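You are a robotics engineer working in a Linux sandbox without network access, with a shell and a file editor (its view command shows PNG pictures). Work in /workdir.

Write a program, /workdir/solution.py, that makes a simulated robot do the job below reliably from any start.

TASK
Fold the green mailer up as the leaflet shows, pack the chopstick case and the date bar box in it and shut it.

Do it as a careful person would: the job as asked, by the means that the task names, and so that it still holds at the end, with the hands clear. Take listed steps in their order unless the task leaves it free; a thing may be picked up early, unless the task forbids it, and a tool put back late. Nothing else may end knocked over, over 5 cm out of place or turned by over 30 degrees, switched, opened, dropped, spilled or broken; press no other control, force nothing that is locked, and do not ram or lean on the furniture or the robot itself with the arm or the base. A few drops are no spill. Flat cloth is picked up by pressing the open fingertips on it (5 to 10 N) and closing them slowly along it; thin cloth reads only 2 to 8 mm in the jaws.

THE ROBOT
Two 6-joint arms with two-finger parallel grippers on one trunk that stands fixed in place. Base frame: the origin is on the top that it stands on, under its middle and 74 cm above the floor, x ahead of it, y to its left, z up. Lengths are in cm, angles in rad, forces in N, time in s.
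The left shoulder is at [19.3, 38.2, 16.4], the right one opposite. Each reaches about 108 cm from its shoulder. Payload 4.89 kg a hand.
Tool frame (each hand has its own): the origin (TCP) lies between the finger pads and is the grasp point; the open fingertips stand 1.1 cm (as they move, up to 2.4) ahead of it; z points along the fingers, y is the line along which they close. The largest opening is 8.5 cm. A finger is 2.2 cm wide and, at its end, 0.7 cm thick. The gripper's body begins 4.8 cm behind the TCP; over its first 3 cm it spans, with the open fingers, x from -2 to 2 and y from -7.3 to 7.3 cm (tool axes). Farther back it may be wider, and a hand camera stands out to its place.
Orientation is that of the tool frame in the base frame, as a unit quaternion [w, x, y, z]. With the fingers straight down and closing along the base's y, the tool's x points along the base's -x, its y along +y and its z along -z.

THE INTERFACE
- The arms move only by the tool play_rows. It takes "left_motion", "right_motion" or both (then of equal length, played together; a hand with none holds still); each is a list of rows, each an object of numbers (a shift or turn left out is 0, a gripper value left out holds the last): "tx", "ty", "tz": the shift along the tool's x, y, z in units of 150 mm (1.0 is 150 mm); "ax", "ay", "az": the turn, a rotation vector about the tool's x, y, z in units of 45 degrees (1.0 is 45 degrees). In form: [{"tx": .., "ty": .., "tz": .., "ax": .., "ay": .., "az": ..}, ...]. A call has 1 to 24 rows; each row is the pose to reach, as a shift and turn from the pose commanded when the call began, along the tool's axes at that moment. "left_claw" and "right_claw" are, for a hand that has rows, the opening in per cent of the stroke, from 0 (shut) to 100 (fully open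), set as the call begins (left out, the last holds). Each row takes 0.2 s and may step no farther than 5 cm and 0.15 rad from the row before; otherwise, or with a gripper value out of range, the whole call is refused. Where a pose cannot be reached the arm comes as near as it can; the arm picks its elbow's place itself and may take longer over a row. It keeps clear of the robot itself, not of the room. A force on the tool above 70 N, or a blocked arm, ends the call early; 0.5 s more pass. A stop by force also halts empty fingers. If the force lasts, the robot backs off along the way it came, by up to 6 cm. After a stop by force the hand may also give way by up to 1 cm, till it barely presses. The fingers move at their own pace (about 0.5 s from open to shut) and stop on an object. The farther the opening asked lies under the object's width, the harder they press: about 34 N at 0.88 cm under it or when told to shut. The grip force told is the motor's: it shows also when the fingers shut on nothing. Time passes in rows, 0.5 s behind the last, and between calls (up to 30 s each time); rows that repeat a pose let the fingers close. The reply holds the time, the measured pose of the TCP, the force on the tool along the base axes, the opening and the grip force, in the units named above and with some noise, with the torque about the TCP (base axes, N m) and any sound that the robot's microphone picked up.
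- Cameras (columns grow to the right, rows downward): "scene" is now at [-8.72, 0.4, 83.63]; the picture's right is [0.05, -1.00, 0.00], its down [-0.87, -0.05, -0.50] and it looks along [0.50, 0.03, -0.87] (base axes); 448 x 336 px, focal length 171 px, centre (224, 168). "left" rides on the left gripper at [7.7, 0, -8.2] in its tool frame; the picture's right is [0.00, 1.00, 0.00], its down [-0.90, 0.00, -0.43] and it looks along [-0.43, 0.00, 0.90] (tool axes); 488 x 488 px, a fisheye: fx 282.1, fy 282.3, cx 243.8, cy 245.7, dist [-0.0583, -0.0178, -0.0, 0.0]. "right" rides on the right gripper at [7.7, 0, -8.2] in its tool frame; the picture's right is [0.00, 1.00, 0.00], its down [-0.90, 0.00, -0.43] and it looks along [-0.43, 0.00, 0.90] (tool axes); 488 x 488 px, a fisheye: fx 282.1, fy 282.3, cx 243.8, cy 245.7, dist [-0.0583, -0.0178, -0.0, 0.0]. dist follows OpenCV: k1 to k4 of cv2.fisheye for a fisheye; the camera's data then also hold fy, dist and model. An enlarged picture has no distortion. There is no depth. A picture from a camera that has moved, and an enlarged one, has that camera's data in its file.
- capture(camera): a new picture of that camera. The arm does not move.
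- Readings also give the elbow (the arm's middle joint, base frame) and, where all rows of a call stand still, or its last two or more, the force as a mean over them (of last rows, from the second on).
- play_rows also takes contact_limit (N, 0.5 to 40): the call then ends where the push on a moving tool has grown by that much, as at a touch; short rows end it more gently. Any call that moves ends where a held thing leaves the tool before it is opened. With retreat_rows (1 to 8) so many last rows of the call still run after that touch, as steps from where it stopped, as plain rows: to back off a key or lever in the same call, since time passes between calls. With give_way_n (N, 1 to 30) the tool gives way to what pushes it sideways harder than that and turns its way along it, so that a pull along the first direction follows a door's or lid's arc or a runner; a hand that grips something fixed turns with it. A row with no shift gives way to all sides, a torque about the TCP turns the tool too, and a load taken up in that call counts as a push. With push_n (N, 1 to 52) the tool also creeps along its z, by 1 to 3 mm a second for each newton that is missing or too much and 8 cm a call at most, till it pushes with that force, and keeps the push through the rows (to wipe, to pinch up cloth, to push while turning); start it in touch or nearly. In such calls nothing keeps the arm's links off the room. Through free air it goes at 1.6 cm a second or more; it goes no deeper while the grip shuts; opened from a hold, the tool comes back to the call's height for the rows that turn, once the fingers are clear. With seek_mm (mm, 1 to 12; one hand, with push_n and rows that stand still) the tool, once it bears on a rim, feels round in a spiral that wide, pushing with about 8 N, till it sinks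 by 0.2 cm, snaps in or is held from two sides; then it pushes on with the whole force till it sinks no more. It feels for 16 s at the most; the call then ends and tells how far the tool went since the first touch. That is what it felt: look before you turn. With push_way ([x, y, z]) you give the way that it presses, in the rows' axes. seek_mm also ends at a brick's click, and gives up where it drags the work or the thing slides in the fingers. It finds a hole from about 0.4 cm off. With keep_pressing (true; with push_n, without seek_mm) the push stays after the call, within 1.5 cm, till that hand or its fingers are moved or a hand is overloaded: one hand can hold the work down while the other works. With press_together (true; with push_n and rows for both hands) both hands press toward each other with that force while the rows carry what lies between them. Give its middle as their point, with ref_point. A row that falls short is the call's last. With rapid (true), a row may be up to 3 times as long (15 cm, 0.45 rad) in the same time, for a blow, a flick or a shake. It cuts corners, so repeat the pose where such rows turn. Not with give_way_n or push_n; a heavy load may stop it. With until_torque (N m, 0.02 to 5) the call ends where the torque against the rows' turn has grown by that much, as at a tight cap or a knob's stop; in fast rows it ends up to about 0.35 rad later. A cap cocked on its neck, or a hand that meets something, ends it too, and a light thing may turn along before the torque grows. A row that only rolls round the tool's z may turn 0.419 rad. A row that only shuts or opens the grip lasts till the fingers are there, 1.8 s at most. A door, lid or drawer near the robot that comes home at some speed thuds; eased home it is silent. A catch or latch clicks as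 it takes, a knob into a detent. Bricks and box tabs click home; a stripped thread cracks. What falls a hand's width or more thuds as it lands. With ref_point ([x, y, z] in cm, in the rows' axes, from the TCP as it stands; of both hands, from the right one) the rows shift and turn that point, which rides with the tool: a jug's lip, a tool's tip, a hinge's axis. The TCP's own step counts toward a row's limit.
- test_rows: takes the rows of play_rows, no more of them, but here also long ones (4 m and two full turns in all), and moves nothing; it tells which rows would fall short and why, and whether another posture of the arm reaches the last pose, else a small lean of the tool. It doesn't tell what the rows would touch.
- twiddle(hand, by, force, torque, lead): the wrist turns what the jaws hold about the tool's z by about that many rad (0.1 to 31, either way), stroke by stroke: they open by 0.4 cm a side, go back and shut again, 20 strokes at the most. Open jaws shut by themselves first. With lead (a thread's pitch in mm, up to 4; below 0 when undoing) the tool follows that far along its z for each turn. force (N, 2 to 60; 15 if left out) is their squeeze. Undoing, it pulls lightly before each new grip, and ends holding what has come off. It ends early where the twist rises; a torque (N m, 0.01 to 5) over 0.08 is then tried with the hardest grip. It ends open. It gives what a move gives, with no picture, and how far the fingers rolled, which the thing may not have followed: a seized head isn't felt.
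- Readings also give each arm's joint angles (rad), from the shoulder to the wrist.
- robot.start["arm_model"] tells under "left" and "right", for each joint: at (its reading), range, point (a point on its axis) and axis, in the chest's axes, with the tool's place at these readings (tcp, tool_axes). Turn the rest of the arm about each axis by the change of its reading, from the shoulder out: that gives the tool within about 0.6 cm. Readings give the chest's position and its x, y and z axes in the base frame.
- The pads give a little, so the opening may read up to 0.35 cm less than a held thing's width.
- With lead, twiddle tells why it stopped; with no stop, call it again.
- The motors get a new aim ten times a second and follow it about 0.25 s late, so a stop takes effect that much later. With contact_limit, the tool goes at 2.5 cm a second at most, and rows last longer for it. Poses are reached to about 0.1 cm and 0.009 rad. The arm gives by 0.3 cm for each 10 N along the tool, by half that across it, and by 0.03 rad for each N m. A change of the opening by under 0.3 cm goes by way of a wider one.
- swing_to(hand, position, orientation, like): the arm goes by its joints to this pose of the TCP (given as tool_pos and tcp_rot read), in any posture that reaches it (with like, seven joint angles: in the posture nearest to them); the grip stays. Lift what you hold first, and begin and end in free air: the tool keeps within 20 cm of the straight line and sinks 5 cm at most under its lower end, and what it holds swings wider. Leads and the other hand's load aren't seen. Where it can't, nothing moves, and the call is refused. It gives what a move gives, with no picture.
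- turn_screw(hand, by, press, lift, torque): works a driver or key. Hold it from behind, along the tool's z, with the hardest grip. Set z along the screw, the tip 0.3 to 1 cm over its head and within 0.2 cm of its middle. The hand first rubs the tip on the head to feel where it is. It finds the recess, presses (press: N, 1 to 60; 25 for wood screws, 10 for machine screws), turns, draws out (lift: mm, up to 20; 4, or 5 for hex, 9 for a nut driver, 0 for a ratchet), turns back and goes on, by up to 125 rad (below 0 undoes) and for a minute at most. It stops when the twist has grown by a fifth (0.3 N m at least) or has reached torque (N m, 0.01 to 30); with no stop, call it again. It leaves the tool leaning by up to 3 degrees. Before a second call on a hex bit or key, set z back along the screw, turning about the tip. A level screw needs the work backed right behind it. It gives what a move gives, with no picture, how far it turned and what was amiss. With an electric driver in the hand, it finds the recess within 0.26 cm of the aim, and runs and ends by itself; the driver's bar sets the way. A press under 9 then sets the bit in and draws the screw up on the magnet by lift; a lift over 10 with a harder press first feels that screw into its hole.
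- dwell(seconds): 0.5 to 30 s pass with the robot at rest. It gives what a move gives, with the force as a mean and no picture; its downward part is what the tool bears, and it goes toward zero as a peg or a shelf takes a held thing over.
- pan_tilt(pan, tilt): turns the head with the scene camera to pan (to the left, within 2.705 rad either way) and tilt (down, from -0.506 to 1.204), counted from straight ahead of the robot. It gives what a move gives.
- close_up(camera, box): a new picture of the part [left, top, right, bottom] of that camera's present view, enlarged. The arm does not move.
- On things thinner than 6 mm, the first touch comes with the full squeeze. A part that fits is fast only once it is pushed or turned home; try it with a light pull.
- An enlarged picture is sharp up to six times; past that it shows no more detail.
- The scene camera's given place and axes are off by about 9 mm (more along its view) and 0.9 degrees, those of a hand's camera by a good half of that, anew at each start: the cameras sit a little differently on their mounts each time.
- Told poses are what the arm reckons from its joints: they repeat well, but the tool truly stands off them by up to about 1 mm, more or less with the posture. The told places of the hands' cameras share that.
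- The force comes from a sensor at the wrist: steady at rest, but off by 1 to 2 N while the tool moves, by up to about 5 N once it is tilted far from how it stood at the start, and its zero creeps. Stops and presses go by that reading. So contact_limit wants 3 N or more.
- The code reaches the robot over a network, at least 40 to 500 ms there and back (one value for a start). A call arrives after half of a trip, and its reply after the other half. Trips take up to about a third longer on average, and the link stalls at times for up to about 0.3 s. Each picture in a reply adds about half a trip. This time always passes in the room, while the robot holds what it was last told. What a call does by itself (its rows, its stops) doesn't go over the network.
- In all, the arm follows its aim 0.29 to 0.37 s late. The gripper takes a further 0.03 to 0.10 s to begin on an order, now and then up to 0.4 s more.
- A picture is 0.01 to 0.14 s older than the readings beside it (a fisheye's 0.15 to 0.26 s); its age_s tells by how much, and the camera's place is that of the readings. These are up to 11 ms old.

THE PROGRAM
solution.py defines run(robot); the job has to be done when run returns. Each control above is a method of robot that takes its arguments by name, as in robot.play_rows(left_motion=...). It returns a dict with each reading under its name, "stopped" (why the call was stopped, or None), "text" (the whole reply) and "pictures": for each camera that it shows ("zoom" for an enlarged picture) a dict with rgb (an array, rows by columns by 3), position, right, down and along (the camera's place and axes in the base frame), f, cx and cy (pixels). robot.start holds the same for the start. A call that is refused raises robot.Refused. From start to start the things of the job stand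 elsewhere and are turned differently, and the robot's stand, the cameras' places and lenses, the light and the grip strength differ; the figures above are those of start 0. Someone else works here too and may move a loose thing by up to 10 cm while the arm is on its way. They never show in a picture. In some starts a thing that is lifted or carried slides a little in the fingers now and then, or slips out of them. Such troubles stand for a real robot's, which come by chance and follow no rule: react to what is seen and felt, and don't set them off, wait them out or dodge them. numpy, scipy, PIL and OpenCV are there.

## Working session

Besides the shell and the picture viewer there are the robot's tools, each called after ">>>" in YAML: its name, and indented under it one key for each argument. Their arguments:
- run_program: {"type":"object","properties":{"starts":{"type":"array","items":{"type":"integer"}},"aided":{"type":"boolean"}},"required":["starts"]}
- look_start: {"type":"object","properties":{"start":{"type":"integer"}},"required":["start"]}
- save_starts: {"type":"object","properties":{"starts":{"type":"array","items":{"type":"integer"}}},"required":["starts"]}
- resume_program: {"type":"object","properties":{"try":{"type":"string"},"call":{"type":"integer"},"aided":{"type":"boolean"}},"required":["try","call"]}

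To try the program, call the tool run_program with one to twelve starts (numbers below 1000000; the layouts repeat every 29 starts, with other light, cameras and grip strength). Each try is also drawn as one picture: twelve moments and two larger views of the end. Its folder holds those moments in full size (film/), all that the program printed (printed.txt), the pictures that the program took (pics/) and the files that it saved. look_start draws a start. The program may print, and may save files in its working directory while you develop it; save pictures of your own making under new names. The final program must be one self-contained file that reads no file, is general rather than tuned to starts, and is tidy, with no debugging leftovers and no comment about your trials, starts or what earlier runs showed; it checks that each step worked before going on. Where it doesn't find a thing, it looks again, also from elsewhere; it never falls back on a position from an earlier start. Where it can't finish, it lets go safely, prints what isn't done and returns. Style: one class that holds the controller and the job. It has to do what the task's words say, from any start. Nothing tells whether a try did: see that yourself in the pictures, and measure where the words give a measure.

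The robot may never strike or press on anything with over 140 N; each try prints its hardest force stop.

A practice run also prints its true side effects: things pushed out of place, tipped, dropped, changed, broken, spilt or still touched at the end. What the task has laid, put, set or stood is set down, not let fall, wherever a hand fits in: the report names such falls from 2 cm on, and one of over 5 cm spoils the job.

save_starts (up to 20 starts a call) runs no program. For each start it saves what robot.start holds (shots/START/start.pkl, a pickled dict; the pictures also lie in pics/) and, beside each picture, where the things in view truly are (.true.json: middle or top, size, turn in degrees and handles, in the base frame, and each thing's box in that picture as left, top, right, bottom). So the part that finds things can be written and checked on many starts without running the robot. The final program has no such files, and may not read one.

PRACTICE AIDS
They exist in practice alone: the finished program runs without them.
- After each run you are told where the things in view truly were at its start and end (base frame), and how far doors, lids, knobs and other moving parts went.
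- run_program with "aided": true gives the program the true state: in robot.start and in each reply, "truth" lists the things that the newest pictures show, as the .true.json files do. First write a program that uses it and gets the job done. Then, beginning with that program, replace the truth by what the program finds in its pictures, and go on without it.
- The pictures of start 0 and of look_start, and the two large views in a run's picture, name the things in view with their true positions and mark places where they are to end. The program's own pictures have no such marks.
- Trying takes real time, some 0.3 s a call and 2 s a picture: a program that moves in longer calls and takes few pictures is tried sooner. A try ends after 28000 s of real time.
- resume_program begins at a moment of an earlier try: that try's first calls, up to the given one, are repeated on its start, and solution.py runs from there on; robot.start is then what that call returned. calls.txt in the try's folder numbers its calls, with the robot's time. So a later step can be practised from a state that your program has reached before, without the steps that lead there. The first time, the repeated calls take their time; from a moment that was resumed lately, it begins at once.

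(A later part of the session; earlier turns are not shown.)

>>> run_program:
  starts: [83,44,54,52,102,110,112,131]
  aided: true

```text
start 83: the program ran to its end; ended at 154 s after 112 calls; force stops 0; side effects: none; picture: runs/048_start83/film.png
truly, at the start (base frame, cm): green mailer middle [12.1, 18.0, 0.2], turned -99.0 degrees; chopstick case middle [28.0, 48.7, 1.0], turned 2.0 degrees; green mailer inside top [12.4, 18.0, 0.3], turned -99.0 degrees; date bar box middle [28.9, -9.3, 1.0], turned -10.0 degrees; leaflet middle [54.8, 12.0, 13.3], turned -92.0 degrees; green mailer tuck flap middle [40.3, 13.6, 0.2], turned to -0.0 degrees (shut 90.0, open 0.0); green mailer right lid wing middle [29.4, 3.5, 0.2], turned to 0.0 degrees (shut 90.0, open 0.0); green mailer lid middle [31.2, 15.0, 0.2], turned to -0.0 degrees (shut 90.0, open 0.0); green mailer left lid wing middle [33.1, 26.6, 0.2], turned to 0.0 degrees (shut 90.0, open 0.0); green mailer right back ear middle [19.6, 3.8, 0.2], turned to 0.0 degrees (shut 90.0, open 0.0); green mailer back wall middle [21.7, 16.5, 0.2], turned to -0.0 degrees (shut 90.0, open 0.0); green mailer left back ear middle [23.5, 29.3, 0.2], turned to 0.0 degrees (shut 90.0, open 0.0); green mailer right outer wall middle [9.9, 4.5, 0.2], turned to 0.0 degrees (shut 90.0, open 0.0)
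truly, at the end (base frame, cm): green mailer middle [21.6, -3.8, 0.2], turned 60.0 degrees; chopstick case middle [28.0, 48.7, 1.0], turned 2.0 degrees; green mailer inside top [21.2, -3.6, 0.3], turned 60.0 degrees; date bar box middle [29.3, -35.1, 1.0], turned 0.0 degrees; green mailer right inner wall middle [32.1, 14.4, 0.2], turned to -0.0 degrees (shut 90.0, open 0.0); leaflet middle [54.8, 12.0, 13.3], turned -92.0 degrees; green mailer right wall top middle [30.3, 11.3, 0.2], turned to -0.1 degrees (shut 90.0, open 0.0); green mailer right outer wall middle [28.4, 8.1, 0.2], turned to 0.3 degrees (shut 90.0, open 0.0); green mailer right front ear middle [36.4, 2.5, 0.2], turned to 0.1 degrees (shut 90.0, open 0.0); green mailer left front ear middle [23.5, -19.8, 0.2], turned to 0.5 degrees (shut 90.0, open 0.0); green mailer front wall middle [30.0, -8.7, 0.2], turned to 0.1 degrees (shut 90.0, open 0.0); green mailer right back ear middle [19.7, 12.2, 0.2], turned to 0.1 degrees (shut 90.0, open 0.0); green mailer left outer wall middle [14.7, -15.7, 0.2], turned to 0.0 degrees (shut 90.0, open 0.0); green mailer left wall top middle [12.9, -18.8, 0.2], turned to 0.0 degrees (shut 90.0, open 0.0); green mailer left inner wall middle [11.1, -22.0, 0.2], turned to 0.0 degrees (shut 90.0, open 0.0); green mailer right lid wing middle [10.6, 16.1, 0.2], turned to 0.1 degrees (shut 90.0, open 0.0)
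truly, parts that move: green mailer tuck flap turns from 90 (shut) to 0 (open) degrees: -0 at the start, -0 to -0 on the way, -0 at the end; green mailer right lid wing turns from 90 (shut) to 0 (open) degrees: 0 at the start, 0 to 0.1 on the way, 0.1 at the end; green mailer lid turns from 90 (shut) to 0 (open) degrees: -0 at the start, -0 to 0.1 on the way, 0.1 at the end; green mailer left lid wing turns from 90 (shut) to 0 (open) degrees: 0 at the start, 0 to 0.5 on the way, 0.5 at the end; green mailer right back ear turns from 90 (shut) to 0 (open) degrees: 0 at the start, 0 to 0.1 on the way, 0.1 at the end; green mailer back wall turns from 90 (shut) to 0 (open) degrees: -0 at the start, -0 to 0.4 on the way, -0 at the end; green mailer left back ear turns from 90 (shut) to 0 (open) degrees: 0 at the start, 0 to 0.5 on the way, 0.5 at the end; green mailer right outer wall turns from 90 (shut) to 0 (open) degrees: 0 at the start, -0.1 to 0.3 on the way, 0.3 at the end

start 44: the program ran to its end; ended at 172 s after 130 calls; force stops 0; side effects: none; picture: runs/048_start44/film.png
truly, at the start (base frame, cm): green mailer middle [10.0, -17.4, 0.2], turned -99.0 degrees; chopstick case middle [23.6, 12.8, 1.0], turned -168.0 degrees; green mailer inside top [10.4, -17.4, 0.3], turned -99.0 degrees; date bar box middle [19.9, -43.7, 1.0], turned 68.0 degrees; leaflet middle [53.7, -24.9, 13.3], turned -94.0 degrees; green mailer left lid wing middle [31.1, -8.9, 0.2], turned to 0.0 degrees (shut 90.0, open 0.0); green mailer tuck flap middle [38.3, -21.9, 0.2], turned to -0.0 degrees (shut 90.0, open 0.0); lid middle [57.5, -111.0, 10.7], turned -102.0 degrees
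truly, at the end (base frame, cm): green mailer middle [21.7, 4.1, 0.2], turned 119.0 degrees; chopstick case middle [29.1, 34.9, 1.0], turned 180.0 degrees; green mailer inside top [21.3, 3.9, 0.3], turned 119.0 degrees; date bar box middle [28.9, -46.0, 1.0], turned 0.0 degrees; green mailer left inner wall middle [32.0, -14.2, 0.2], turned to 0.1 degrees (shut 90.0, open 0.0); green mailer left wall top middle [30.2, -11.1, 0.2], turned to 0.1 degrees (shut 90.0, open 0.0); green mailer left outer wall middle [28.4, -7.9, 0.2], turned to 0.3 degrees (shut 90.0, open 0.0); leaflet middle [53.7, -24.9, 13.3], turned -94.0 degrees; green mailer left front ear middle [36.4, -2.4, 0.2], turned to 0.1 degrees (shut 90.0, open 0.0); green mailer right front ear middle [23.7, 20.0, 0.2], turned to 0.4 degrees (shut 90.0, open 0.0); green mailer front wall middle [30.1, 8.9, 0.2], turned to 0.1 degrees (shut 90.0, open 0.0); green mailer left back ear middle [19.6, -11.9, 0.2], turned to 0.1 degrees (shut 90.0, open 0.0); green mailer right outer wall middle [14.9, 16.0, 0.2], turned to 0.0 degrees (shut 90.0, open 0.0); mug middle [57.5, 37.0, 4.8], turned -102.0 degrees; green mailer right wall top middle [13.1, 19.2, 0.2], turned to 0.0 degrees (shut 90.0, open 0.0); green mailer right inner wall middle [11.3, 22.4, 0.2], turned to 0.0 degrees (shut 90.0, open 0.0)
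truly, parts that move: green mailer left lid wing turns from 90 (shut) to 0 (open) degrees: 0 at the start, 0 to 0.1 on the way, 0.1 at the end; green mailer tuck flap turns from 90 (shut) to 0 (open) degrees: -0 at the start, -0.2 to -0 on the way, -0.2 at the end; green mailer right lid wing turns from 90 (shut) to 0 (open) degrees: 0 at the start, 0 to 0.3 on the way, 0.3 at the end; green mailer lid turns from 90 (shut) to 0 (open) degrees: -0 at the start, -0 to 0.1 on the way, 0.1 at the end; green mailer right back ear turns from 90 (shut) to 0 (open) degrees: 0 at the start, 0 to 0.4 on the way, 0.4 at the end; green mailer back wall turns from 90 (shut) to 0 (open) degrees: -0 at the start, -0 to 0.3 on the way, -0 at the end; green mailer left back ear turns from 90 (shut) to 0 (open) degrees: 0 at the start, 0 to 0.1 on the way, 0.1 at the end; green mailer right outer wall turns from 90 (shut) to 0 (open) degrees: 0 at the start, 0 to 0.3 on the way, 0 at the end

start 54: the program ran to its end; ended at 166 s after 108 calls; force stops 0; side effects: none; picture: runs/048_start54/film.png
truly, at the start (base frame, cm): green mailer middle [12.1, 18.0, 0.2], turned -99.0 degrees; chopstick case middle [28.0, 48.7, 1.0], turned 2.0 degrees; green mailer inside top [12.4, 18.0, 0.3], turned -99.0 degrees; date bar box middle [28.9, -9.3, 1.0], turned -10.0 degrees; leaflet middle [54.8, 12.0, 13.3], turned -92.0 degrees; green mailer tuck flap middle [40.3, 13.6, 0.2], turned to -0.0 degrees (shut 90.0, open 0.0); green mailer right lid wing middle [29.4, 3.5, 0.2], turned to 0.0 degrees (shut 90.0, open 0.0); green mailer lid middle [31.2, 15.0, 0.2], turned to -0.0 degrees (shut 90.0, open 0.0); green mailer right back ear middle [19.6, 3.8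, 0.2], turned to 0.0 degrees (shut 90.0, open 0.0); green mailer back wall middle [21.7, 16.5, 0.2], turned to -0.0 degrees (shut 90.0, open 0.0); mug middle [57.5, 67.0, 4.8], turned -102.0 degrees; green mailer left lid wing middle [33.1, 26.6, 0.2], turned to 0.0 degrees (shut 90.0, open 0.0); green mailer left back ear middle [23.5, 29.3, 0.2], turned to 0.0 degrees (shut 90.0, open 0.0); green mailer right outer wall middle [9.9, 4.5, 0.2], turned to 0.0 degrees (shut 90.0, open 0.0); green mailer right wall top middle [9.4, 0.9, 0.2], turned to 0.0 degrees (shut 90.0, open 0.0); green mailer right inner wall middle [8.8, -2.7, 0.2], turned to 0.0 degrees (shut 90.0, open 0.0)
truly, at the end (base frame, cm): green mailer middle [21.6, -4.0, 0.2], turned 60.0 degrees; chopstick case middle [28.0, 48.7, 1.0], turned 2.0 degrees; green mailer inside top [21.3, -3.8, 0.3], turned 60.0 degrees; date bar box middle [29.1, -35.0, 1.0], turned 0.0 degrees; green mailer right inner wall middle [32.1, 14.3, 0.2], turned to 0.1 degrees (shut 90.0, open 0.0); leaflet middle [54.8, 12.0, 13.3], turned -92.0 degrees; green mailer right wall top middle [30.3, 11.1, 0.2], turned to -0.2 degrees (shut 90.0, open 0.0); green mailer right outer wall middle [28.4, 7.9, 0.2], turned to 0.1 degrees (shut 90.0, open 0.0); green mailer right front ear middle [36.4, 2.4, 0.2], turned to 0.1 degrees (shut 90.0, open 0.0); green mailer left front ear middle [23.6, -19.9, 0.2], turned to 0.4 degrees (shut 90.0, open 0.0); green mailer front wall middle [30.1, -8.8, 0.2], turned to 0.0 degrees (shut 90.0, open 0.0); green mailer right back ear middle [19.7, 12.0, 0.2], turned to 0.1 degrees (shut 90.0, open 0.0); green mailer left outer wall middle [14.8, -15.8, 0.2], turned to 0.0 degrees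 (shut 90.0, open 0.0); green mailer left wall top middle [13.0, -19.0, 0.2], turned to 0.0 degrees (shut 90.0, open 0.0); green mailer left inner wall middle [11.2, -22.2, 0.2], turned to 0.0 degrees (shut 90.0, open 0.0); green mailer right lid wing middle [10.6, 15.9, 0.2], turned to 0.0 degrees (shut 90.0, open 0.0)
truly, parts that move: green mailer tuck flap turns from 90 (shut) to 0 (open) degrees: -0 at the start, -0.1 to 0.1 on the way, -0.1 at the end; green mailer right lid wing turns from 90 (shut) to 0 (open) degrees: 0 at the start, 0 to 0.1 on the way, 0 at the end; green mailer lid turns from 90 (shut) to 0 (open) degrees: -0 at the start, -0 to 0.1 on the way, 0.1 at the end; green mailer right back ear turns from 90 (shut) to 0 (open) degrees: 0 at the start, 0 to 0.1 on the way, 0.1 at the end; green mailer back wall turns from 90 (shut) to 0 (open) degrees: -0 at the start, -0 to 0.3 on the way, -0 at the end; green mailer left lid wing turns from 90 (shut) to 0 (open) degrees: 0 at the start, 0 to 0.4 on the way, 0.4 at the end; green mailer left back ear turns from 90 (shut) to 0 (open) degrees: 0 at the start, 0 to 0.4 on the way, 0.4 at the end; green mailer right outer wall turns from 90 (shut) to 0 (open) degrees: 0 at the start, -0.2 to 0.1 on the way, 0.1 at the end

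start 52: the program ran to its end; ended at 162 s after 111 calls; force stops 0; side effects: none; picture: runs/048_start52/film.png
truly, at the start (base frame, cm): green mailer middle [11.6, -23.3, 0.2], turned -94.0 degrees; chopstick case middle [20.2, 17.4, 1.0], turned 71.0 degrees; green mailer inside top [12.0, -23.4, 0.3], turned -94.0 degrees; date bar box middle [25.2, -52.0, 1.0], turned 32.0 degrees; leaflet middle [55.1, -20.4, 13.3], turned -89.0 degrees; green mailer tuck flap middle [40.1, -25.4, 0.2], turned to -0.0 degrees (shut 90.0, open 0.0); green mailer left lid wing middle [31.8, -13.1, 0.2], turned to 0.0 degrees (shut 90.0, open 0.0); green mailer lid middle [30.9, -24.7, 0.2], turned to -0.0 degrees (shut 90.0, open 0.0); green mailer left back ear middle [22.1, -11.2, 0.2], turned to 0.0 degrees (shut 90.0, open 0.0); green mailer right lid wing middle [30.1, -36.4, 0.2], turned to 0.0 degrees (shut 90.0, open 0.0); green mailer back wall middle [21.3, -24.0, 0.2], turned to -0.0 degrees (shut 90.0, open 0.0)
truly, at the end (base frame, cm): green mailer middle [21.3, 4.1, 0.2], turned 121.0 degrees; chopstick case middle [29.2, 35.0, 1.0], turned 180.0 degrees; green mailer inside top [20.9, 3.9, 0.3], turned 121.0 degrees; date bar box middle [25.2, -52.0, 1.0], turned 32.0 degrees; green mailer left inner wall middle [32.0, -14.0, 0.2], turned to 0.2 degrees (shut 90.0, open 0.0); green mailer left wall top middle [30.1, -10.9, 0.2], turned to 0.1 degrees (shut 90.0, open 0.0); leaflet middle [55.1, -20.4, 13.3], turned -89.0 degrees; green mailer left outer wall middle [28.3, -7.7, 0.2], turned to 0.1 degrees (shut 90.0, open 0.0); green mailer left front ear middle [36.1, -2.1, 0.2], turned to 0.1 degrees (shut 90.0, open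 0.0); green mailer right front ear middle [23.0, 20.0, 0.2], turned to 0.4 degrees (shut 90.0, open 0.0); green mailer front wall middle [29.6, 9.0, 0.2], turned to 0.2 degrees (shut 90.0, open 0.0); green mailer left back ear middle [19.6, -11.9, 0.2], turned to 0.1 degrees (shut 90.0, open 0.0); mug middle [57.5, 37.0, 4.8], turned -102.0 degrees; green mailer right outer wall middle [14.3, 15.8, 0.2], turned to 0.0 degrees (shut 90.0, open 0.0); green mailer right wall top middle [12.4, 19.0, 0.2], turned to 0.0 degrees (shut 90.0, open 0.0); green mailer right inner wall middle [10.6, 22.1, 0.2], turned to 0.0 degrees (shut 90.0, open 0.0)
truly, parts that move: green mailer tuck flap turns from 90 (shut) to 0 (open) degrees: -0 at the start, -0.1 to -0 on the way, -0 at the end; green mailer left lid wing turns from 90 (shut) to 0 (open) degrees: 0 at the start, 0 to 0.1 on the way, 0.1 at the end; green mailer lid turns from 90 (shut) to 0 (open) degrees: -0 at the start, -0 to 0.1 on the way, 0 at the end; green mailer left back ear turns from 90 (shut) to 0 (open) degrees: 0 at the start, 0 to 0.1 on the way, 0.1 at the end; green mailer right lid wing turns from 90 (shut) to 0 (open) degrees: 0 at the start, 0 to 0.4 on the way, 0.4 at the end; green mailer back wall turns from 90 (shut) to 0 (open) degrees: -0 at the start, -0 to 0.4 on the way, -0 at the end; green mailer right back ear turns from 90 (shut) to 0 (open) degrees: 0 at the start, 0 to 0.4 on the way, 0.4 at the end; green mailer right outer wall turns from 90 (shut) to 0 (open) degrees: 0 at the start, 0 to 0.2 on the way, 0 at the end

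start 102: the program ran to its end; ended at 172 s after 131 calls; force stops 0; side effects: none; picture: runs/048_start102/film.png
truly, at the start (base frame, cm): green mailer middle [10.0, -17.4, 0.2], turned -99.0 degrees; chopstick case middle [23.6, 12.8, 1.0], turned -168.0 degrees; green mailer inside top [10.4, -17.4, 0.3], turned -99.0 degrees; date bar box middle [19.9, -43.7, 1.0], turned 68.0 degrees; green mailer left lid wing middle [31.1, -8.9, 0.2], turned to 0.0 degrees (shut 90.0, open 0.0); leaflet middle [53.7, -24.9, 13.3], turned -94.0 degrees; green mailer left back ear middle [21.6, -6.2, 0.2], turned to 0.0 degrees (shut 90.0, open 0.0); green mailer tuck flap middle [38.3, -21.9, 0.2], turned to -0.0 degrees (shut 90.0, open 0.0); green mailer lid middle [29.1, -20.4, 0.2], turned to -0.0 degrees (shut 90.0, open 0.0); green mailer back wall middle [19.7, -18.9, 0.2], turned to -0.0 degrees (shut 90.0, open 0.0); green mailer left wall top middle [12.8, -0.2, 0.2], turned to 0.0 degrees (shut 90.0, open 0.0); green mailer left inner wall middle [13.3, 3.4, 0.2], turned to 0.0 degrees (shut 90.0, open 0.0); green mailer left outer wall middle [12.2, -3.8, 0.2], turned to 0.0 degrees (shut 90.0, open 0.0); lid middle [57.5, -111.0, 10.7], turned -102.0 degrees
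truly, at the end (base frame, cm): green mailer middle [21.5, 4.2, 0.2], turned 120.0 degrees; chopstick case middle [29.1, 35.0, 1.0], turned 180.0 degrees; green mailer inside top [21.1, 4.0, 0.3], turned 120.0 degrees; date bar box middle [28.8, -46.0, 1.0], turned 0.0 degrees; green mailer left inner wall middle [32.0, -14.0, 0.2], turned to 0.1 degrees (shut 90.0, open 0.0); green mailer left wall top middle [30.1, -10.9, 0.2], turned to 0.1 degrees (shut 90.0, open 0.0); green mailer left outer wall middle [28.3, -7.7, 0.2], turned to 0.1 degrees (shut 90.0, open 0.0); leaflet middle [53.7, -24.9, 13.3], turned -94.0 degrees; green mailer left front ear middle [36.2, -2.2, 0.2], turned to 0.1 degrees (shut 90.0, open 0.0); green mailer right front ear middle [23.4, 20.1, 0.2], turned to 0.2 degrees (shut 90.0, open 0.0); green mailer front wall middle [29.9, 9.0, 0.2], turned to 0.1 degrees (shut 90.0, open 0.0); green mailer left back ear middle [19.6, -11.8, 0.2], turned to 0.1 degrees (shut 90.0, open 0.0); green mailer right outer wall middle [14.7, 16.1, 0.2], turned to 0.0 degrees (shut 90.0, open 0.0); mug middle [57.5, 37.0, 4.8], turned -102.0 degrees; green mailer right wall top middle [12.8, 19.3, 0.2], turned to 0.0 degrees (shut 90.0, open 0.0); green mailer right inner wall middle [11.0, 22.4, 0.2], turned to 0.0 degrees (shut 90.0, open 0.0)
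truly, parts that move: green mailer left lid wing turns from 90 (shut) to 0 (open) degrees: 0 at the start, 0 to 0.1 on the way, 0.1 at the end; green mailer left back ear turns from 90 (shut) to 0 (open) degrees: 0 at the start, 0 to 0.1 on the way, 0.1 at the end; green mailer tuck flap turns from 90 (shut) to 0 (open) degrees: -0 at the start, -0.1 to 0.1 on the way, 0.1 at the end; green mailer lid turns from 90 (shut) to 0 (open) degrees: -0 at the start, -0 to 0.1 on the way, 0 at the end; green mailer back wall turns from 90 (shut) to 0 (open) degrees: -0 at the start, -0 to 0.3 on the way, -0 at the end; green mailer left wall top turns from 90 (shut) to 0 (open) degrees: 0 at the start, 0 to 0.1 on the way, 0.1 at the end; green mailer left inner wall turns from 90 (shut) to 0 (open) degrees: 0 at the start, 0 to 0.1 on the way, 0.1 at the end; green mailer left outer wall turns from 90 (shut) to 0 (open) degrees: 0 at the start, -0.1 to 0.1 on the way, 0.1 at the end

start 110: the program ran to its end; ended at 229 s after 148 calls; force stops 0; side effects: none; picture: runs/048_start110/film.png
truly, at the start (base frame, cm): green mailer middle [11.6, -23.3, 0.2], turned -94.0 degrees; chopstick case middle [20.2, 17.4, 1.0], turned 71.0 degrees; green mailer inside top [12.0, -23.4, 0.3], turned -94.0 degrees; date bar box middle [25.2, -52.0, 1.0], turned 32.0 degrees; leaflet middle [55.1, -20.4, 13.3], turned -89.0 degrees; green mailer left lid wing middle [31.8, -13.1, 0.2], turned to 0.0 degrees (shut 90.0, open 0.0); green mailer tuck flap middle [40.1, -25.4, 0.2], turned to -0.0 degrees (shut 90.0, open 0.0); green mailer lid middle [30.9, -24.7, 0.2], turned to -0.0 degrees (shut 90.0, open 0.0); green mailer left back ear middle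 [22.1, -11.2, 0.2], turned to 0.0 degrees (shut 90.0, open 0.0); green mailer back wall middle [21.3, -24.0, 0.2], turned to -0.0 degrees (shut 90.0, open 0.0); green mailer right lid wing middle [30.1, -36.4, 0.2], turned to 0.0 degrees (shut 90.0, open 0.0); green mailer left wall top middle [12.8, -6.0, 0.2], turned to 0.0 degrees (shut 90.0, open 0.0); green mailer left outer wall middle [12.6, -9.7, 0.2], turned to 0.0 degrees (shut 90.0, open 0.0); green mailer left inner wall middle [13.1, -2.4, 0.2], turned to 0.0 degrees (shut 90.0, open 0.0); lid middle [57.5, -111.0, 10.7], turned -102.0 degrees
truly, at the end (base frame, cm): green mailer middle [21.3, 3.9, 0.2], turned 121.0 degrees; chopstick case middle [29.0, 35.0, 1.0], turned 180.0 degrees; green mailer inside top [21.0, 3.7, 0.3], turned 121.0 degrees; date bar box middle [25.2, -52.0, 1.0], turned 32.0 degrees; green mailer left inner wall middle [32.0, -14.2, 0.2], turned to -0.1 degrees (shut 90.0, open 0.0); green mailer left wall top middle [30.2, -11.1, 0.2], turned to -0.0 degrees (shut 90.0, open 0.0); leaflet middle [55.1, -20.4, 13.3], turned -89.0 degrees; green mailer left outer wall middle [28.3, -7.9, 0.2], turned to 0.1 degrees (shut 90.0, open 0.0); green mailer left front ear middle [36.2, -2.3, 0.2], turned to 0.2 degrees (shut 90.0, open 0.0); green mailer right front ear middle [23.1, 19.8, 0.2], turned to 0.1 degrees (shut 90.0, open 0.0); green mailer front wall middle [29.7, 8.8, 0.2], turned to 0.3 degrees (shut 90.0, open 0.0); green mailer left back ear middle [19.6, -12.1, 0.2], turned to 0.2 degrees (shut 90.0, open 0.0); mug middle [57.5, 37.0, 4.8], turned -102.0 degrees; green mailer right outer wall middle [14.4, 15.7, 0.2], turned to 0.1 degrees (shut 90.0, open 0.0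); green mailer right wall top middle [12.5, 18.9, 0.2], turned to 0.0 degrees (shut 90.0, open 0.0); green mailer right inner wall middle [10.7, 22.0, 0.2], turned to 0.0 degrees (shut 90.0, open 0.0)
truly, parts that move: green mailer left lid wing turns from 90 (shut) to 0 (open) degrees: 0 at the start, 0 to 0.2 on the way, 0.2 at the end; green mailer tuck flap turns from 90 (shut) to 0 (open) degrees: -0 at the start, -0.1 to -0 on the way, -0.1 at the end; green mailer lid turns from 90 (shut) to 0 (open) degrees: -0 at the start, -0 to 0.1 on the way, 0.1 at the end; green mailer left back ear turns from 90 (shut) to 0 (open) degrees: 0 at the start, 0 to 0.2 on the way, 0.2 at the end; green mailer back wall turns from 90 (shut) to 0 (open) degrees: -0 at the start, -0.1 to 0.1 on the way, -0.1 at the end; green mailer right lid wing turns from 90 (shut) to 0 (open) degrees: 0 at the start, 0 to 0.1 on the way, 0.1 at the end; green mailer left wall top turns from 90 (shut) to 0 (open) degrees: 0 at the start, -0.1 to 0 on the way, -0 at the end; green mailer left outer wall turns from 90 (shut) to 0 (open) degrees: 0 at the start, 0 to 0.1 on the way, 0.1 at the end

start 112: the program ran to its end; ended at 144 s after 108 calls; force stops 0; side effects: none; picture: runs/048_start112/film.png
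truly, at the start (base frame, cm): green mailer middle [12.1, 18.0, 0.2], turned -99.0 degrees; chopstick case middle [28.0, 48.7, 1.0], turned 2.0 degrees; green mailer inside top [12.4, 18.0, 0.3], turned -99.0 degrees; date bar box middle [28.9, -9.3, 1.0], turned -10.0 degrees; leaflet middle [54.8, 12.0, 13.3], turned -92.0 degrees; green mailer right lid wing middle [29.4, 3.5, 0.2], turned to 0.0 degrees (shut 90.0, open 0.0); green mailer tuck flap middle [40.3, 13.6, 0.2], turned to -0.0 degrees (shut 90.0, open 0.0); green mailer lid middle [31.2, 15.0, 0.2], turned to -0.0 degrees (shut 90.0, open 0.0); mug middle [57.5, 67.0, 4.8], turned -102.0 degrees; green mailer right back ear middle [19.6, 3.8, 0.2], turned to 0.0 degrees (shut 90.0, open 0.0); green mailer back wall middle [21.7, 16.5, 0.2], turned to -0.0 degrees (shut 90.0, open 0.0); green mailer left lid wing middle [33.1, 26.6, 0.2], turned to 0.0 degrees (shut 90.0, open 0.0); green mailer right outer wall middle [9.9, 4.5, 0.2], turned to 0.0 degrees (shut 90.0, open 0.0); green mailer right wall top middle [9.4, 0.9, 0.2], turned to 0.0 degrees (shut 90.0, open 0.0)
truly, at the end (base frame, cm): green mailer middle [21.4, -3.9, 0.2], turned 60.0 degrees; chopstick case middle [28.0, 48.7, 1.0], turned 2.0 degrees; green mailer inside top [21.1, -3.7, 0.3], turned 60.0 degrees; date bar box middle [29.1, -35.0, 1.0], turned 0.0 degrees; green mailer right inner wall middle [32.0, 14.2, 0.2], turned to -0.0 degrees (shut 90.0, open 0.0); leaflet middle [54.8, 12.0, 13.3], turned -92.0 degrees; green mailer right wall top middle [30.2, 11.1, 0.2], turned to -0.0 degrees (shut 90.0, open 0.0); green mailer right outer wall middle [28.3, 7.9, 0.2], turned to 0.2 degrees (shut 90.0, open 0.0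); green mailer right front ear middle [36.2, 2.3, 0.2], turned to 0.1 degrees (shut 90.0, open 0.0); green mailer left front ear middle [23.2, -19.9, 0.2], turned to 0.3 degrees (shut 90.0, open 0.0); green mailer front wall middle [29.8, -8.8, 0.2], turned to 0.1 degrees (shut 90.0, open 0.0); green mailer right back ear middle [19.6, 12.1, 0.2], turned to 0.1 degrees (shut 90.0, open 0.0); green mailer left outer wall middle [14.5, -15.7, 0.2], turned to 0.0 degrees (shut 90.0, open 0.0); green mailer left wall top middle [12.6, -18.9, 0.2], turned to 0.0 degrees (shut 90.0, open 0.0); green mailer left inner wall middle [10.8, -22.0, 0.2], turned to 0.0 degrees (shut 90.0, open 0.0); green mailer right lid wing middle [10.5, 16.0, 0.2], turned to 0.1 degrees (shut 90.0, open 0.0)
truly, parts that move: green mailer right lid wing turns from 90 (shut) to 0 (open) degrees: 0 at the start, 0 to 0.1 on the way, 0.1 at the end; green mailer tuck flap turns from 90 (shut) to 0 (open) degrees: -0 at the start, -0.1 to -0 on the way, 0 at the end; green mailer lid turns from 90 (shut) to 0 (open) degrees: -0 at the start, -0 to 0.1 on the way, 0 at the end; green mailer right back ear turns from 90 (shut) to 0 (open) degrees: 0 at the start, 0 to 0.1 on the way, 0.1 at the end; green mailer back wall turns from 90 (shut) to 0 (open) degrees: -0 at the start, -0 to 0.4 on the way, -0 at the end; green mailer left lid wing turns from 90 (shut) to 0 (open) degrees: 0 at the start, 0 to 0.3 on the way, 0.3 at the end; green mailer right outer wall turns from 90 (shut) to 0 (open) degrees: 0 at the start, -0.2 to 0.2 on the way, 0.2 at the end; green mailer right wall top turns from 90 (shut) to 0 (open) degrees: 0 at the start, 0 to 0.1 on the way, -0 at the end

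start 131: the program ran to its end; ended at 212 s after 136 calls; force stops 0; side effects: none; picture: runs/048_start131/film.png
truly, at the start (base frame, cm): green mailer middle [10.0, -17.4, 0.2], turned -99.0 degrees; chopstick case middle [23.6, 12.8, 1.0], turned -168.0 degrees; green mailer inside top [10.4, -17.4, 0.3], turned -99.0 degrees; date bar box middle [19.9, -43.7, 1.0], turned 68.0 degrees; green mailer left lid wing middle [31.1, -8.9, 0.2], turned to 0.0 degrees (shut 90.0, open 0.0); leaflet middle [53.7, -24.9, 13.3], turned -94.0 degrees; green mailer tuck flap middle [38.3, -21.9, 0.2], turned to -0.0 degrees (shut 90.0, open 0.0); green mailer left back ear middle [21.6, -6.2, 0.2], turned to 0.0 degrees (shut 90.0, open 0.0); green mailer lid middle [29.1, -20.4, 0.2], turned to -0.0 degrees (shut 90.0, open 0.0); green mailer back wall middle [19.7, -18.9, 0.2], turned to -0.0 degrees (shut 90.0, open 0.0); green mailer left wall top middle [12.8, -0.2, 0.2], turned to 0.0 degrees (shut 90.0, open 0.0); green mailer left outer wall middle [12.2, -3.8, 0.2], turned to 0.0 degrees (shut 90.0, open 0.0); green mailer left inner wall middle [13.3, 3.4, 0.2], turned to 0.0 degrees (shut 90.0, open 0.0); green mailer right lid wing middle [27.4, -32.0, 0.2], turned to 0.0 degrees (shut 90.0, open 0.0)
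truly, at the end (base frame, cm): green mailer middle [21.3, 3.7, 0.2], turned 121.0 degrees; chopstick case middle [29.3, 35.0, 1.0], turned -180.0 degrees; green mailer inside top [21.0, 3.5, 0.3], turned 121.0 degrees; date bar box middle [28.9, -46.0, 1.0], turned 0.0 degrees; green mailer left inner wall middle [32.1, -14.3, 0.2], turned to 0.1 degrees (shut 90.0, open 0.0); green mailer left wall top middle [30.2, -11.2, 0.2], turned to 0.1 degrees (shut 90.0, open 0.0); green mailer left outer wall middle [28.3, -8.0, 0.2], turned to 0.1 degrees (shut 90.0, open 0.0); leaflet middle [53.7, -24.9, 13.3], turned -94.0 degrees; green mailer left front ear middle [36.2, -2.4, 0.2], turned to 0.1 degrees (shut 90.0, open 0.0); green mailer right front ear middle [23.0, 19.7, 0.2], turned to 0.4 degrees (shut 90.0, open 0.0); green mailer front wall middle [29.7, 8.7, 0.2], turned to 0.0 degrees (shut 90.0, open 0.0); green mailer left back ear middle [19.7, -12.3, 0.2], turned to 0.1 degrees (shut 90.0, open 0.0); mug middle [57.5, 37.0, 4.8], turned -102.0 degrees; green mailer right outer wall middle [14.3, 15.5, 0.2], turned to 0.0 degrees (shut 90.0, open 0.0); green mailer right wall top middle [12.4, 18.7, 0.2], turned to 0.0 degrees (shut 90.0, open 0.0); green mailer left lid wing middle [10.6, -16.3, 0.2], turned to 0.0 degrees (shut 90.0, open 0.0)
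truly, parts that move: green mailer left lid wing turns from 90 (shut) to 0 (open) degrees: 0 at the start, 0 to 0 on the way, 0 at the end; green mailer tuck flap turns from 90 (shut) to 0 (open) degrees: -0 at the start, -0.1 to -0 on the way, -0.1 at the end; green mailer left back ear turns from 90 (shut) to 0 (open) degrees: 0 at the start, 0 to 0.1 on the way, 0.1 at the end; green mailer lid turns from 90 (shut) to 0 (open) degrees: -0 at the start, -0 to 0.1 on the way, 0 at the end; green mailer back wall turns from 90 (shut) to 0 (open) degrees: -0 at the start, -0 to 0.3 on the way, -0 at the end; green mailer left wall top turns from 90 (shut) to 0 (open) degrees: 0 at the start, 0 to 0.1 on the way, 0.1 at the end; green mailer left outer wall turns from 90 (shut) to 0 (open) degrees: 0 at the start, -0.1 to 0.1 on the way, 0.1 at the end; green mailer left inner wall turns from 90 (shut) to 0 (open) degrees: 0 at the start, 0 to 0.1 on the way, 0.1 at the end
```

```bash
cd /workdir; for D in runs/048_*; do echo == $D; grep -E "TABLE|squeeze|after|TROUBLE|Starting|GLANCE|STOP" $D/log.txt | sed -e 's/  */ /g' | cut -c1-200; done
```

```text
== runs/048_start102
TABLE [[0.4, 0.3, 0.3, 0.44, 0.39], [0.0, 0.7, 0.5, 0.01, -0.02], [-0.15, 3.1, 3.1, -0.01, -0.03], [-0.3, 8.5, 6.7, -0.01, -0.04]]
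squeeze gap -0.1 0.13811932270943145 3.827053746109674
after [ 4.51 -0.53 0.3 ] [-3.96 0.41 0.3 ] 4.1000189460510414
TABLE [[0.4, 0.3, -0.1, 0.38, 0.41], [0.0, 0.4, 0.3, 0.02, -0.01], [-0.15, 5.1, 2.9, -0.01, -0.04], [-0.3, 8.1, 10.8, -0.01, -0.04]]
TABLE [[0.4, 0.6, 0.3, 0.39, 0.36], [0.0, 0.3, 0.7, 0.04, -0.05], [-0.15, 5.5, 3.0, 0.0, -0.06], [-0.3, 10.8, 8.2, 0.0, -0.06]]
squeeze gap -0.1 0.48491968537257557 4.143901216005435
after [-0.31 -6.07 0. ] [0.34 4.81 1.2 ] 4.9554959018466205
TABLE [[0.4, 0.1, -0.1, 0.37, 0.28], [0.0, 0.3, 4.2, 0.05, -0.04], [-0.15, 4.2, 7.8, 0.0, -0.05], [-0.3, 8.0, 13.9, 0.0, -0.05]]
== runs/048_start110
STOP stopped in row 6 (left hand): the held thing left the tool; the commanded pose is now the measured one
Starting a step again: the chopstick case has slipped out of the jaws
TROUBLE t=64 ['clear_bench:775', 'ready:768', 'move_aside:748', 'take:736', 'go:391', 'play:378', 'check_loads:353']
TABLE [[0.4, 0.5, 0.0, 0.39, 0.42], [0.0, 3.4, 0.2, 0.05, 0.0], [-0.15, 5.6, 2.8, 0.05, -0.03], [-0.3, 10.2, 6.5, 0.05, -0.03]]
squeeze gap -0.2 0.6057575955352563 6.949432070599878
after [ 6.51 -0.66 0.1 ] [-6.62 0.47 -0.5 ] 5.961117449591808
TABLE [[0.4, -0.1, -0.5, 0.36, 0.42], [0.0, 2.7, 0.0, 0.05, 0.02], [-0.15, 5.4, 3.0, 0.05, -0.01], [-0.3, 10.2, 10.1, 0.04, -0.02]]
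TABLE [[0.4, 0.7, 0.0, 0.37, 0.45], [0.0, 0.5, -0.4, 0.0, 0.03], [-0.15, 3.4, 1.5, 0.0, -0.01], [-0.3, 10.3, 4.7, -0.01, -0.01]]
squeeze gap -0.1 0.6275239420398595 5.291133987279534
after [-0.41 -5.89 0. ] [0.4 6.7 0.2] 5.6691094278284435
TABLE [[0.4, -0.1, -0.1, 0.33, 0.37], [0.0, 3.1, 0.0, 0.06, 0.05], [-0.15, 5.4, 4.3, 0.06, -0.01], [-0.3, 10.4, 6.7, 0.06, -0.01]]
== runs/048_start112
TABLE [[0.4, 0.6, 0.7, 0.35, 0.36], [0.0, 1.3, 0.3, 0.02, -0.02], [-0.15, 6.3, 2.9, 0.01, -0.04], [-0.3, 9.1, 8.3, 0.01, -0.04]]
squeeze gap -0.1 0.3951254814532185 4.517585275956387
after [-3.74 0.43 2.1 ] [ 3.35 -0.93 -0.4 ] 3.1470155827424517
TABLE [[0.4, 0.0, -0.6, 0.34, 0.37], [0.0, 1.3, -0.2, 0.01, -0.01], [-0.15, 7.2, 2.4, 0.0, -0.03], [-0.3, 11.0, 7.7, 0.0, -0.03]]
TABLE [[0.4, 0.4, -0.1, 0.31, 0.4], [0.0, 3.2, 0.2, -0.01, -0.01], [-0.15, 6.3, 3.1, -0.01, -0.01], [-0.3, 8.6, 10.0, -0.01, -0.01]]
squeeze gap -0.1 0.9140984287384052 5.513712940363823
after [0.85 4.53 2.1 ] [-0.34 -4.01 -0.6 ] 3.3553879441286854
TABLE [[0.4, 0.5, -0.7, 0.34, 0.37], [0.0, 1.8, 0.5, 0.0, -0.02], [-0.15, 7.5, 2.9, -0.01, -0.02], [-0.3, 10.8, 7.7, -0.01, -0.02]]
== runs/048_start131
TABLE [[0.4, -0.5, -0.2, 0.36, 0.33], [0.0, 0.4, 1.3, -0.03, 0.01], [-0.15, 1.6, 6.7, -0.07, 0.01], [-0.3, 5.4, 9.8, -0.07, 0.01]]
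squeeze gap -0.2 0.7713456381721819 6.940027731153518
after [ 6.68 -0.55 -0.5 ] [-6.17 1.6 2.3 ] 5.650684842031973
TABLE [[0.4, -0.2, -0.4, 0.36, 0.31], [0.0, 0.5, 0.5, 0.03, 0.0], [-0.15, 3.7, 6.8, -0.08, -0.01], [-0.3, 5.7, 10.0, -0.08, -0.01]]
TABLE [[0.4, 0.6, 0.2, 0.42, 0.34], [0.0, 0.7, 1.3, 0.03, -0.01], [-0.15, 3.4, 5.2, -0.05, -0.01], [-0.3, 7.1, 7.9, -0.06, -0.01]]
squeeze gap -0.1 0.041816597359375006 4.632253043426889
after [-0.58 -5.19 0.1 ] [-0.18 5.32 1.5 ] 5.211996449481376
TABLE [[0.4, 0.2, -0.6, 0.38, 0.4], [0.0, 0.8, 0.8, -0.01, -0.03], [-0.15, 2.4, 6.7, -0.06, -0.03], [-0.3, 6.1, 9.7, -0.06, -0.03]]
== runs/048_start44
TABLE [[0.4, -0.9, 0.3, 0.36, 0.38], [0.0, -0.9, 1.1, 0.0, -0.01], [-0.15, 1.5, 4.1, -0.03, -0.02], [-0.3, 6.6, 10.3, -0.03, -0.02]]
squeeze gap -0.1 0.34142788269688357 6.768542868139944
after [ 3.88 -0.46 -1.7 ] [-4.43 0.58 0.4 ] 3.8128433292690462
TABLE [[0.4, -1.2, 0.7, 0.4, 0.33], [0.0, -1.4, 0.5, 0.01, 0.01], [-0.15, 1.0, 5.8, -0.01, -0.03], [-0.3, 6.4, 10.3, -0.01, -0.03]]
TABLE [[0.4, -1.1, 0.5, 0.35, 0.39], [0.0, 1.2, 1.0, -0.01, -0.02], [-0.15, 6.5, 3.7, -0.01, -0.02], [-0.3, 9.9, 8.3, -0.01, -0.03]]
squeeze gap -0.1 0.18025740081432368 4.87106800457496
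after [-0.44 -6.03 -0.3 ] [0.41 5.89 0.3 ] 5.781568347918648
TABLE [[0.4, -1.5, 0.4, 0.38, 0.32], [0.0, -0.8, 0.6, -0.03, 0.0], [-0.15, 1.7, 6.3, -0.04, -0.03], [-0.3, 6.7, 9.0, -0.04, -0.03]]
== runs/048_start52
TABLE [[0.4, 0.2, 0.5, 0.44, 0.45], [0.0, 0.4, 0.3, 0.01, 0.06], [-0.15, 2.7, 3.2, 0.01, -0.02], [-0.3, 7.3, 6.3, 0.0, -0.02]]
squeeze gap -0.2 0.049863441253253565 6.378827618872432
after [ 5.88 -0.24 0.1 ] [-4.96 0.12 1. ] 5.370601594650467
TABLE [[0.4, -0.6, -0.1, 0.47, 0.49], [0.0, 0.2, -0.1, 0.04, 0.06], [-0.15, 4.7, 4.4, 0.0, -0.04], [-0.3, 7.7, 7.2, 0.0, -0.04]]
TABLE [[0.4, 0.4, 0.2, 0.43, 0.37], [0.0, 0.4, 0.7, 0.07, -0.04], [-0.15, 4.0, 5.2, 0.03, -0.05], [-0.3, 7.5, 7.7, 0.02, -0.05]]
squeeze gap -0.2 0.19200103175703034 5.647283248503331
after [-0.63 -6.71 -0.2 ] [0.02 5.56 1.4 ] 5.943029797732828
TABLE [[0.4, -0.4, 0.1, 0.48, 0.3], [0.0, 0.1, 1.1, 0.04, -0.02], [-0.15, 2.7, 6.4, 0.02, -0.02], [-0.3, 7.8, 9.7, 0.01, -0.02]]
== runs/048_start54
TABLE [[0.4, 1.0, 0.3, 0.42, 0.37], [0.0, 0.4, 0.4, 0.03, 0.01], [-0.15, 3.3, 3.2, 0.0, 0.01], [-0.3, 8.9, 8.5, 0.0, 0.01]]
squeeze gap -0.1 0.2832890388002351 3.8496471114433692
after [-4.52 -0.2 0.2 ] [ 5.98 -0.77 0. ] 4.9694418835144
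TABLE [[0.4, 0.1, 0.1, 0.39, 0.39], [0.0, 0.0, 0.4, 0.02, -0.01], [-0.15, 3.3, 3.3, -0.02, -0.02], [-0.3, 10.5, 8.1, -0.03, -0.02]]
TABLE [[0.4, 0.0, 0.5, 0.41, 0.38], [0.0, 0.4, 0.5, 0.02, 0.0], [-0.15, 2.6, 6.5, -0.01, -0.03], [-0.3, 7.5, 10.5, -0.01, -0.03]]
squeeze gap -0.1 0.36053460825480266 5.185855781090571
after [0.42 4.86 0.8 ] [-0.72 -5.96 -0.2 ] 5.049977168396728
TABLE [[0.4, 0.0, 0.3, 0.4, 0.43], [0.0, 0.0, 0.5, -0.01, -0.03], [-0.15, 3.3, 2.9, -0.01, -0.03], [-0.3, 9.7, 8.1, -0.02, -0.03]]
== runs/048_start83
TABLE [[0.4, 0.6, -0.3, 0.39, 0.43], [0.0, 0.8, 0.0, -0.01, 0.02], [-0.15, 3.8, 2.9, -0.02, -0.03], [-0.3, 8.8, 8.0, -0.02, -0.03]]
squeeze gap -0.2 -0.08992705767169239 7.157662666270025
after [-8.29 0.46 2.3 ] [ 9.29 -0.17 -0.4 ] 8.878782273704632
TABLE [[0.4, -0.4, -0.7, 0.46, 0.39], [0.0, 0.2, 0.2, 0.03, 0.0], [-0.15, 3.2, 2.7, -0.01, -0.01], [-0.3, 6.8, 7.6, -0.01, -0.01]]
TABLE [[0.4, 0.5, 0.2, 0.35, 0.4], [0.0, 1.6, -0.5, 0.0, 0.06], [-0.15, 5.6, 3.1, -0.01, -0.04], [-0.3, 7.9, 6.0, -0.01, -0.04]]
squeeze gap -0.1 0.13572377318182677 4.9585291771452304
after [0.93 5.39 1.8 ] [-0.7 -6.18 -1. ] 5.6479930842265915
TABLE [[0.4, 0.4, -0.7, 0.33, 0.42], [0.0, 3.2, -0.5, 0.0, 0.02], [-0.15, 7.2, 2.2, -0.01, -0.01], [-0.3, 13.1, 7.3, -0.01, -0.02]]
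```

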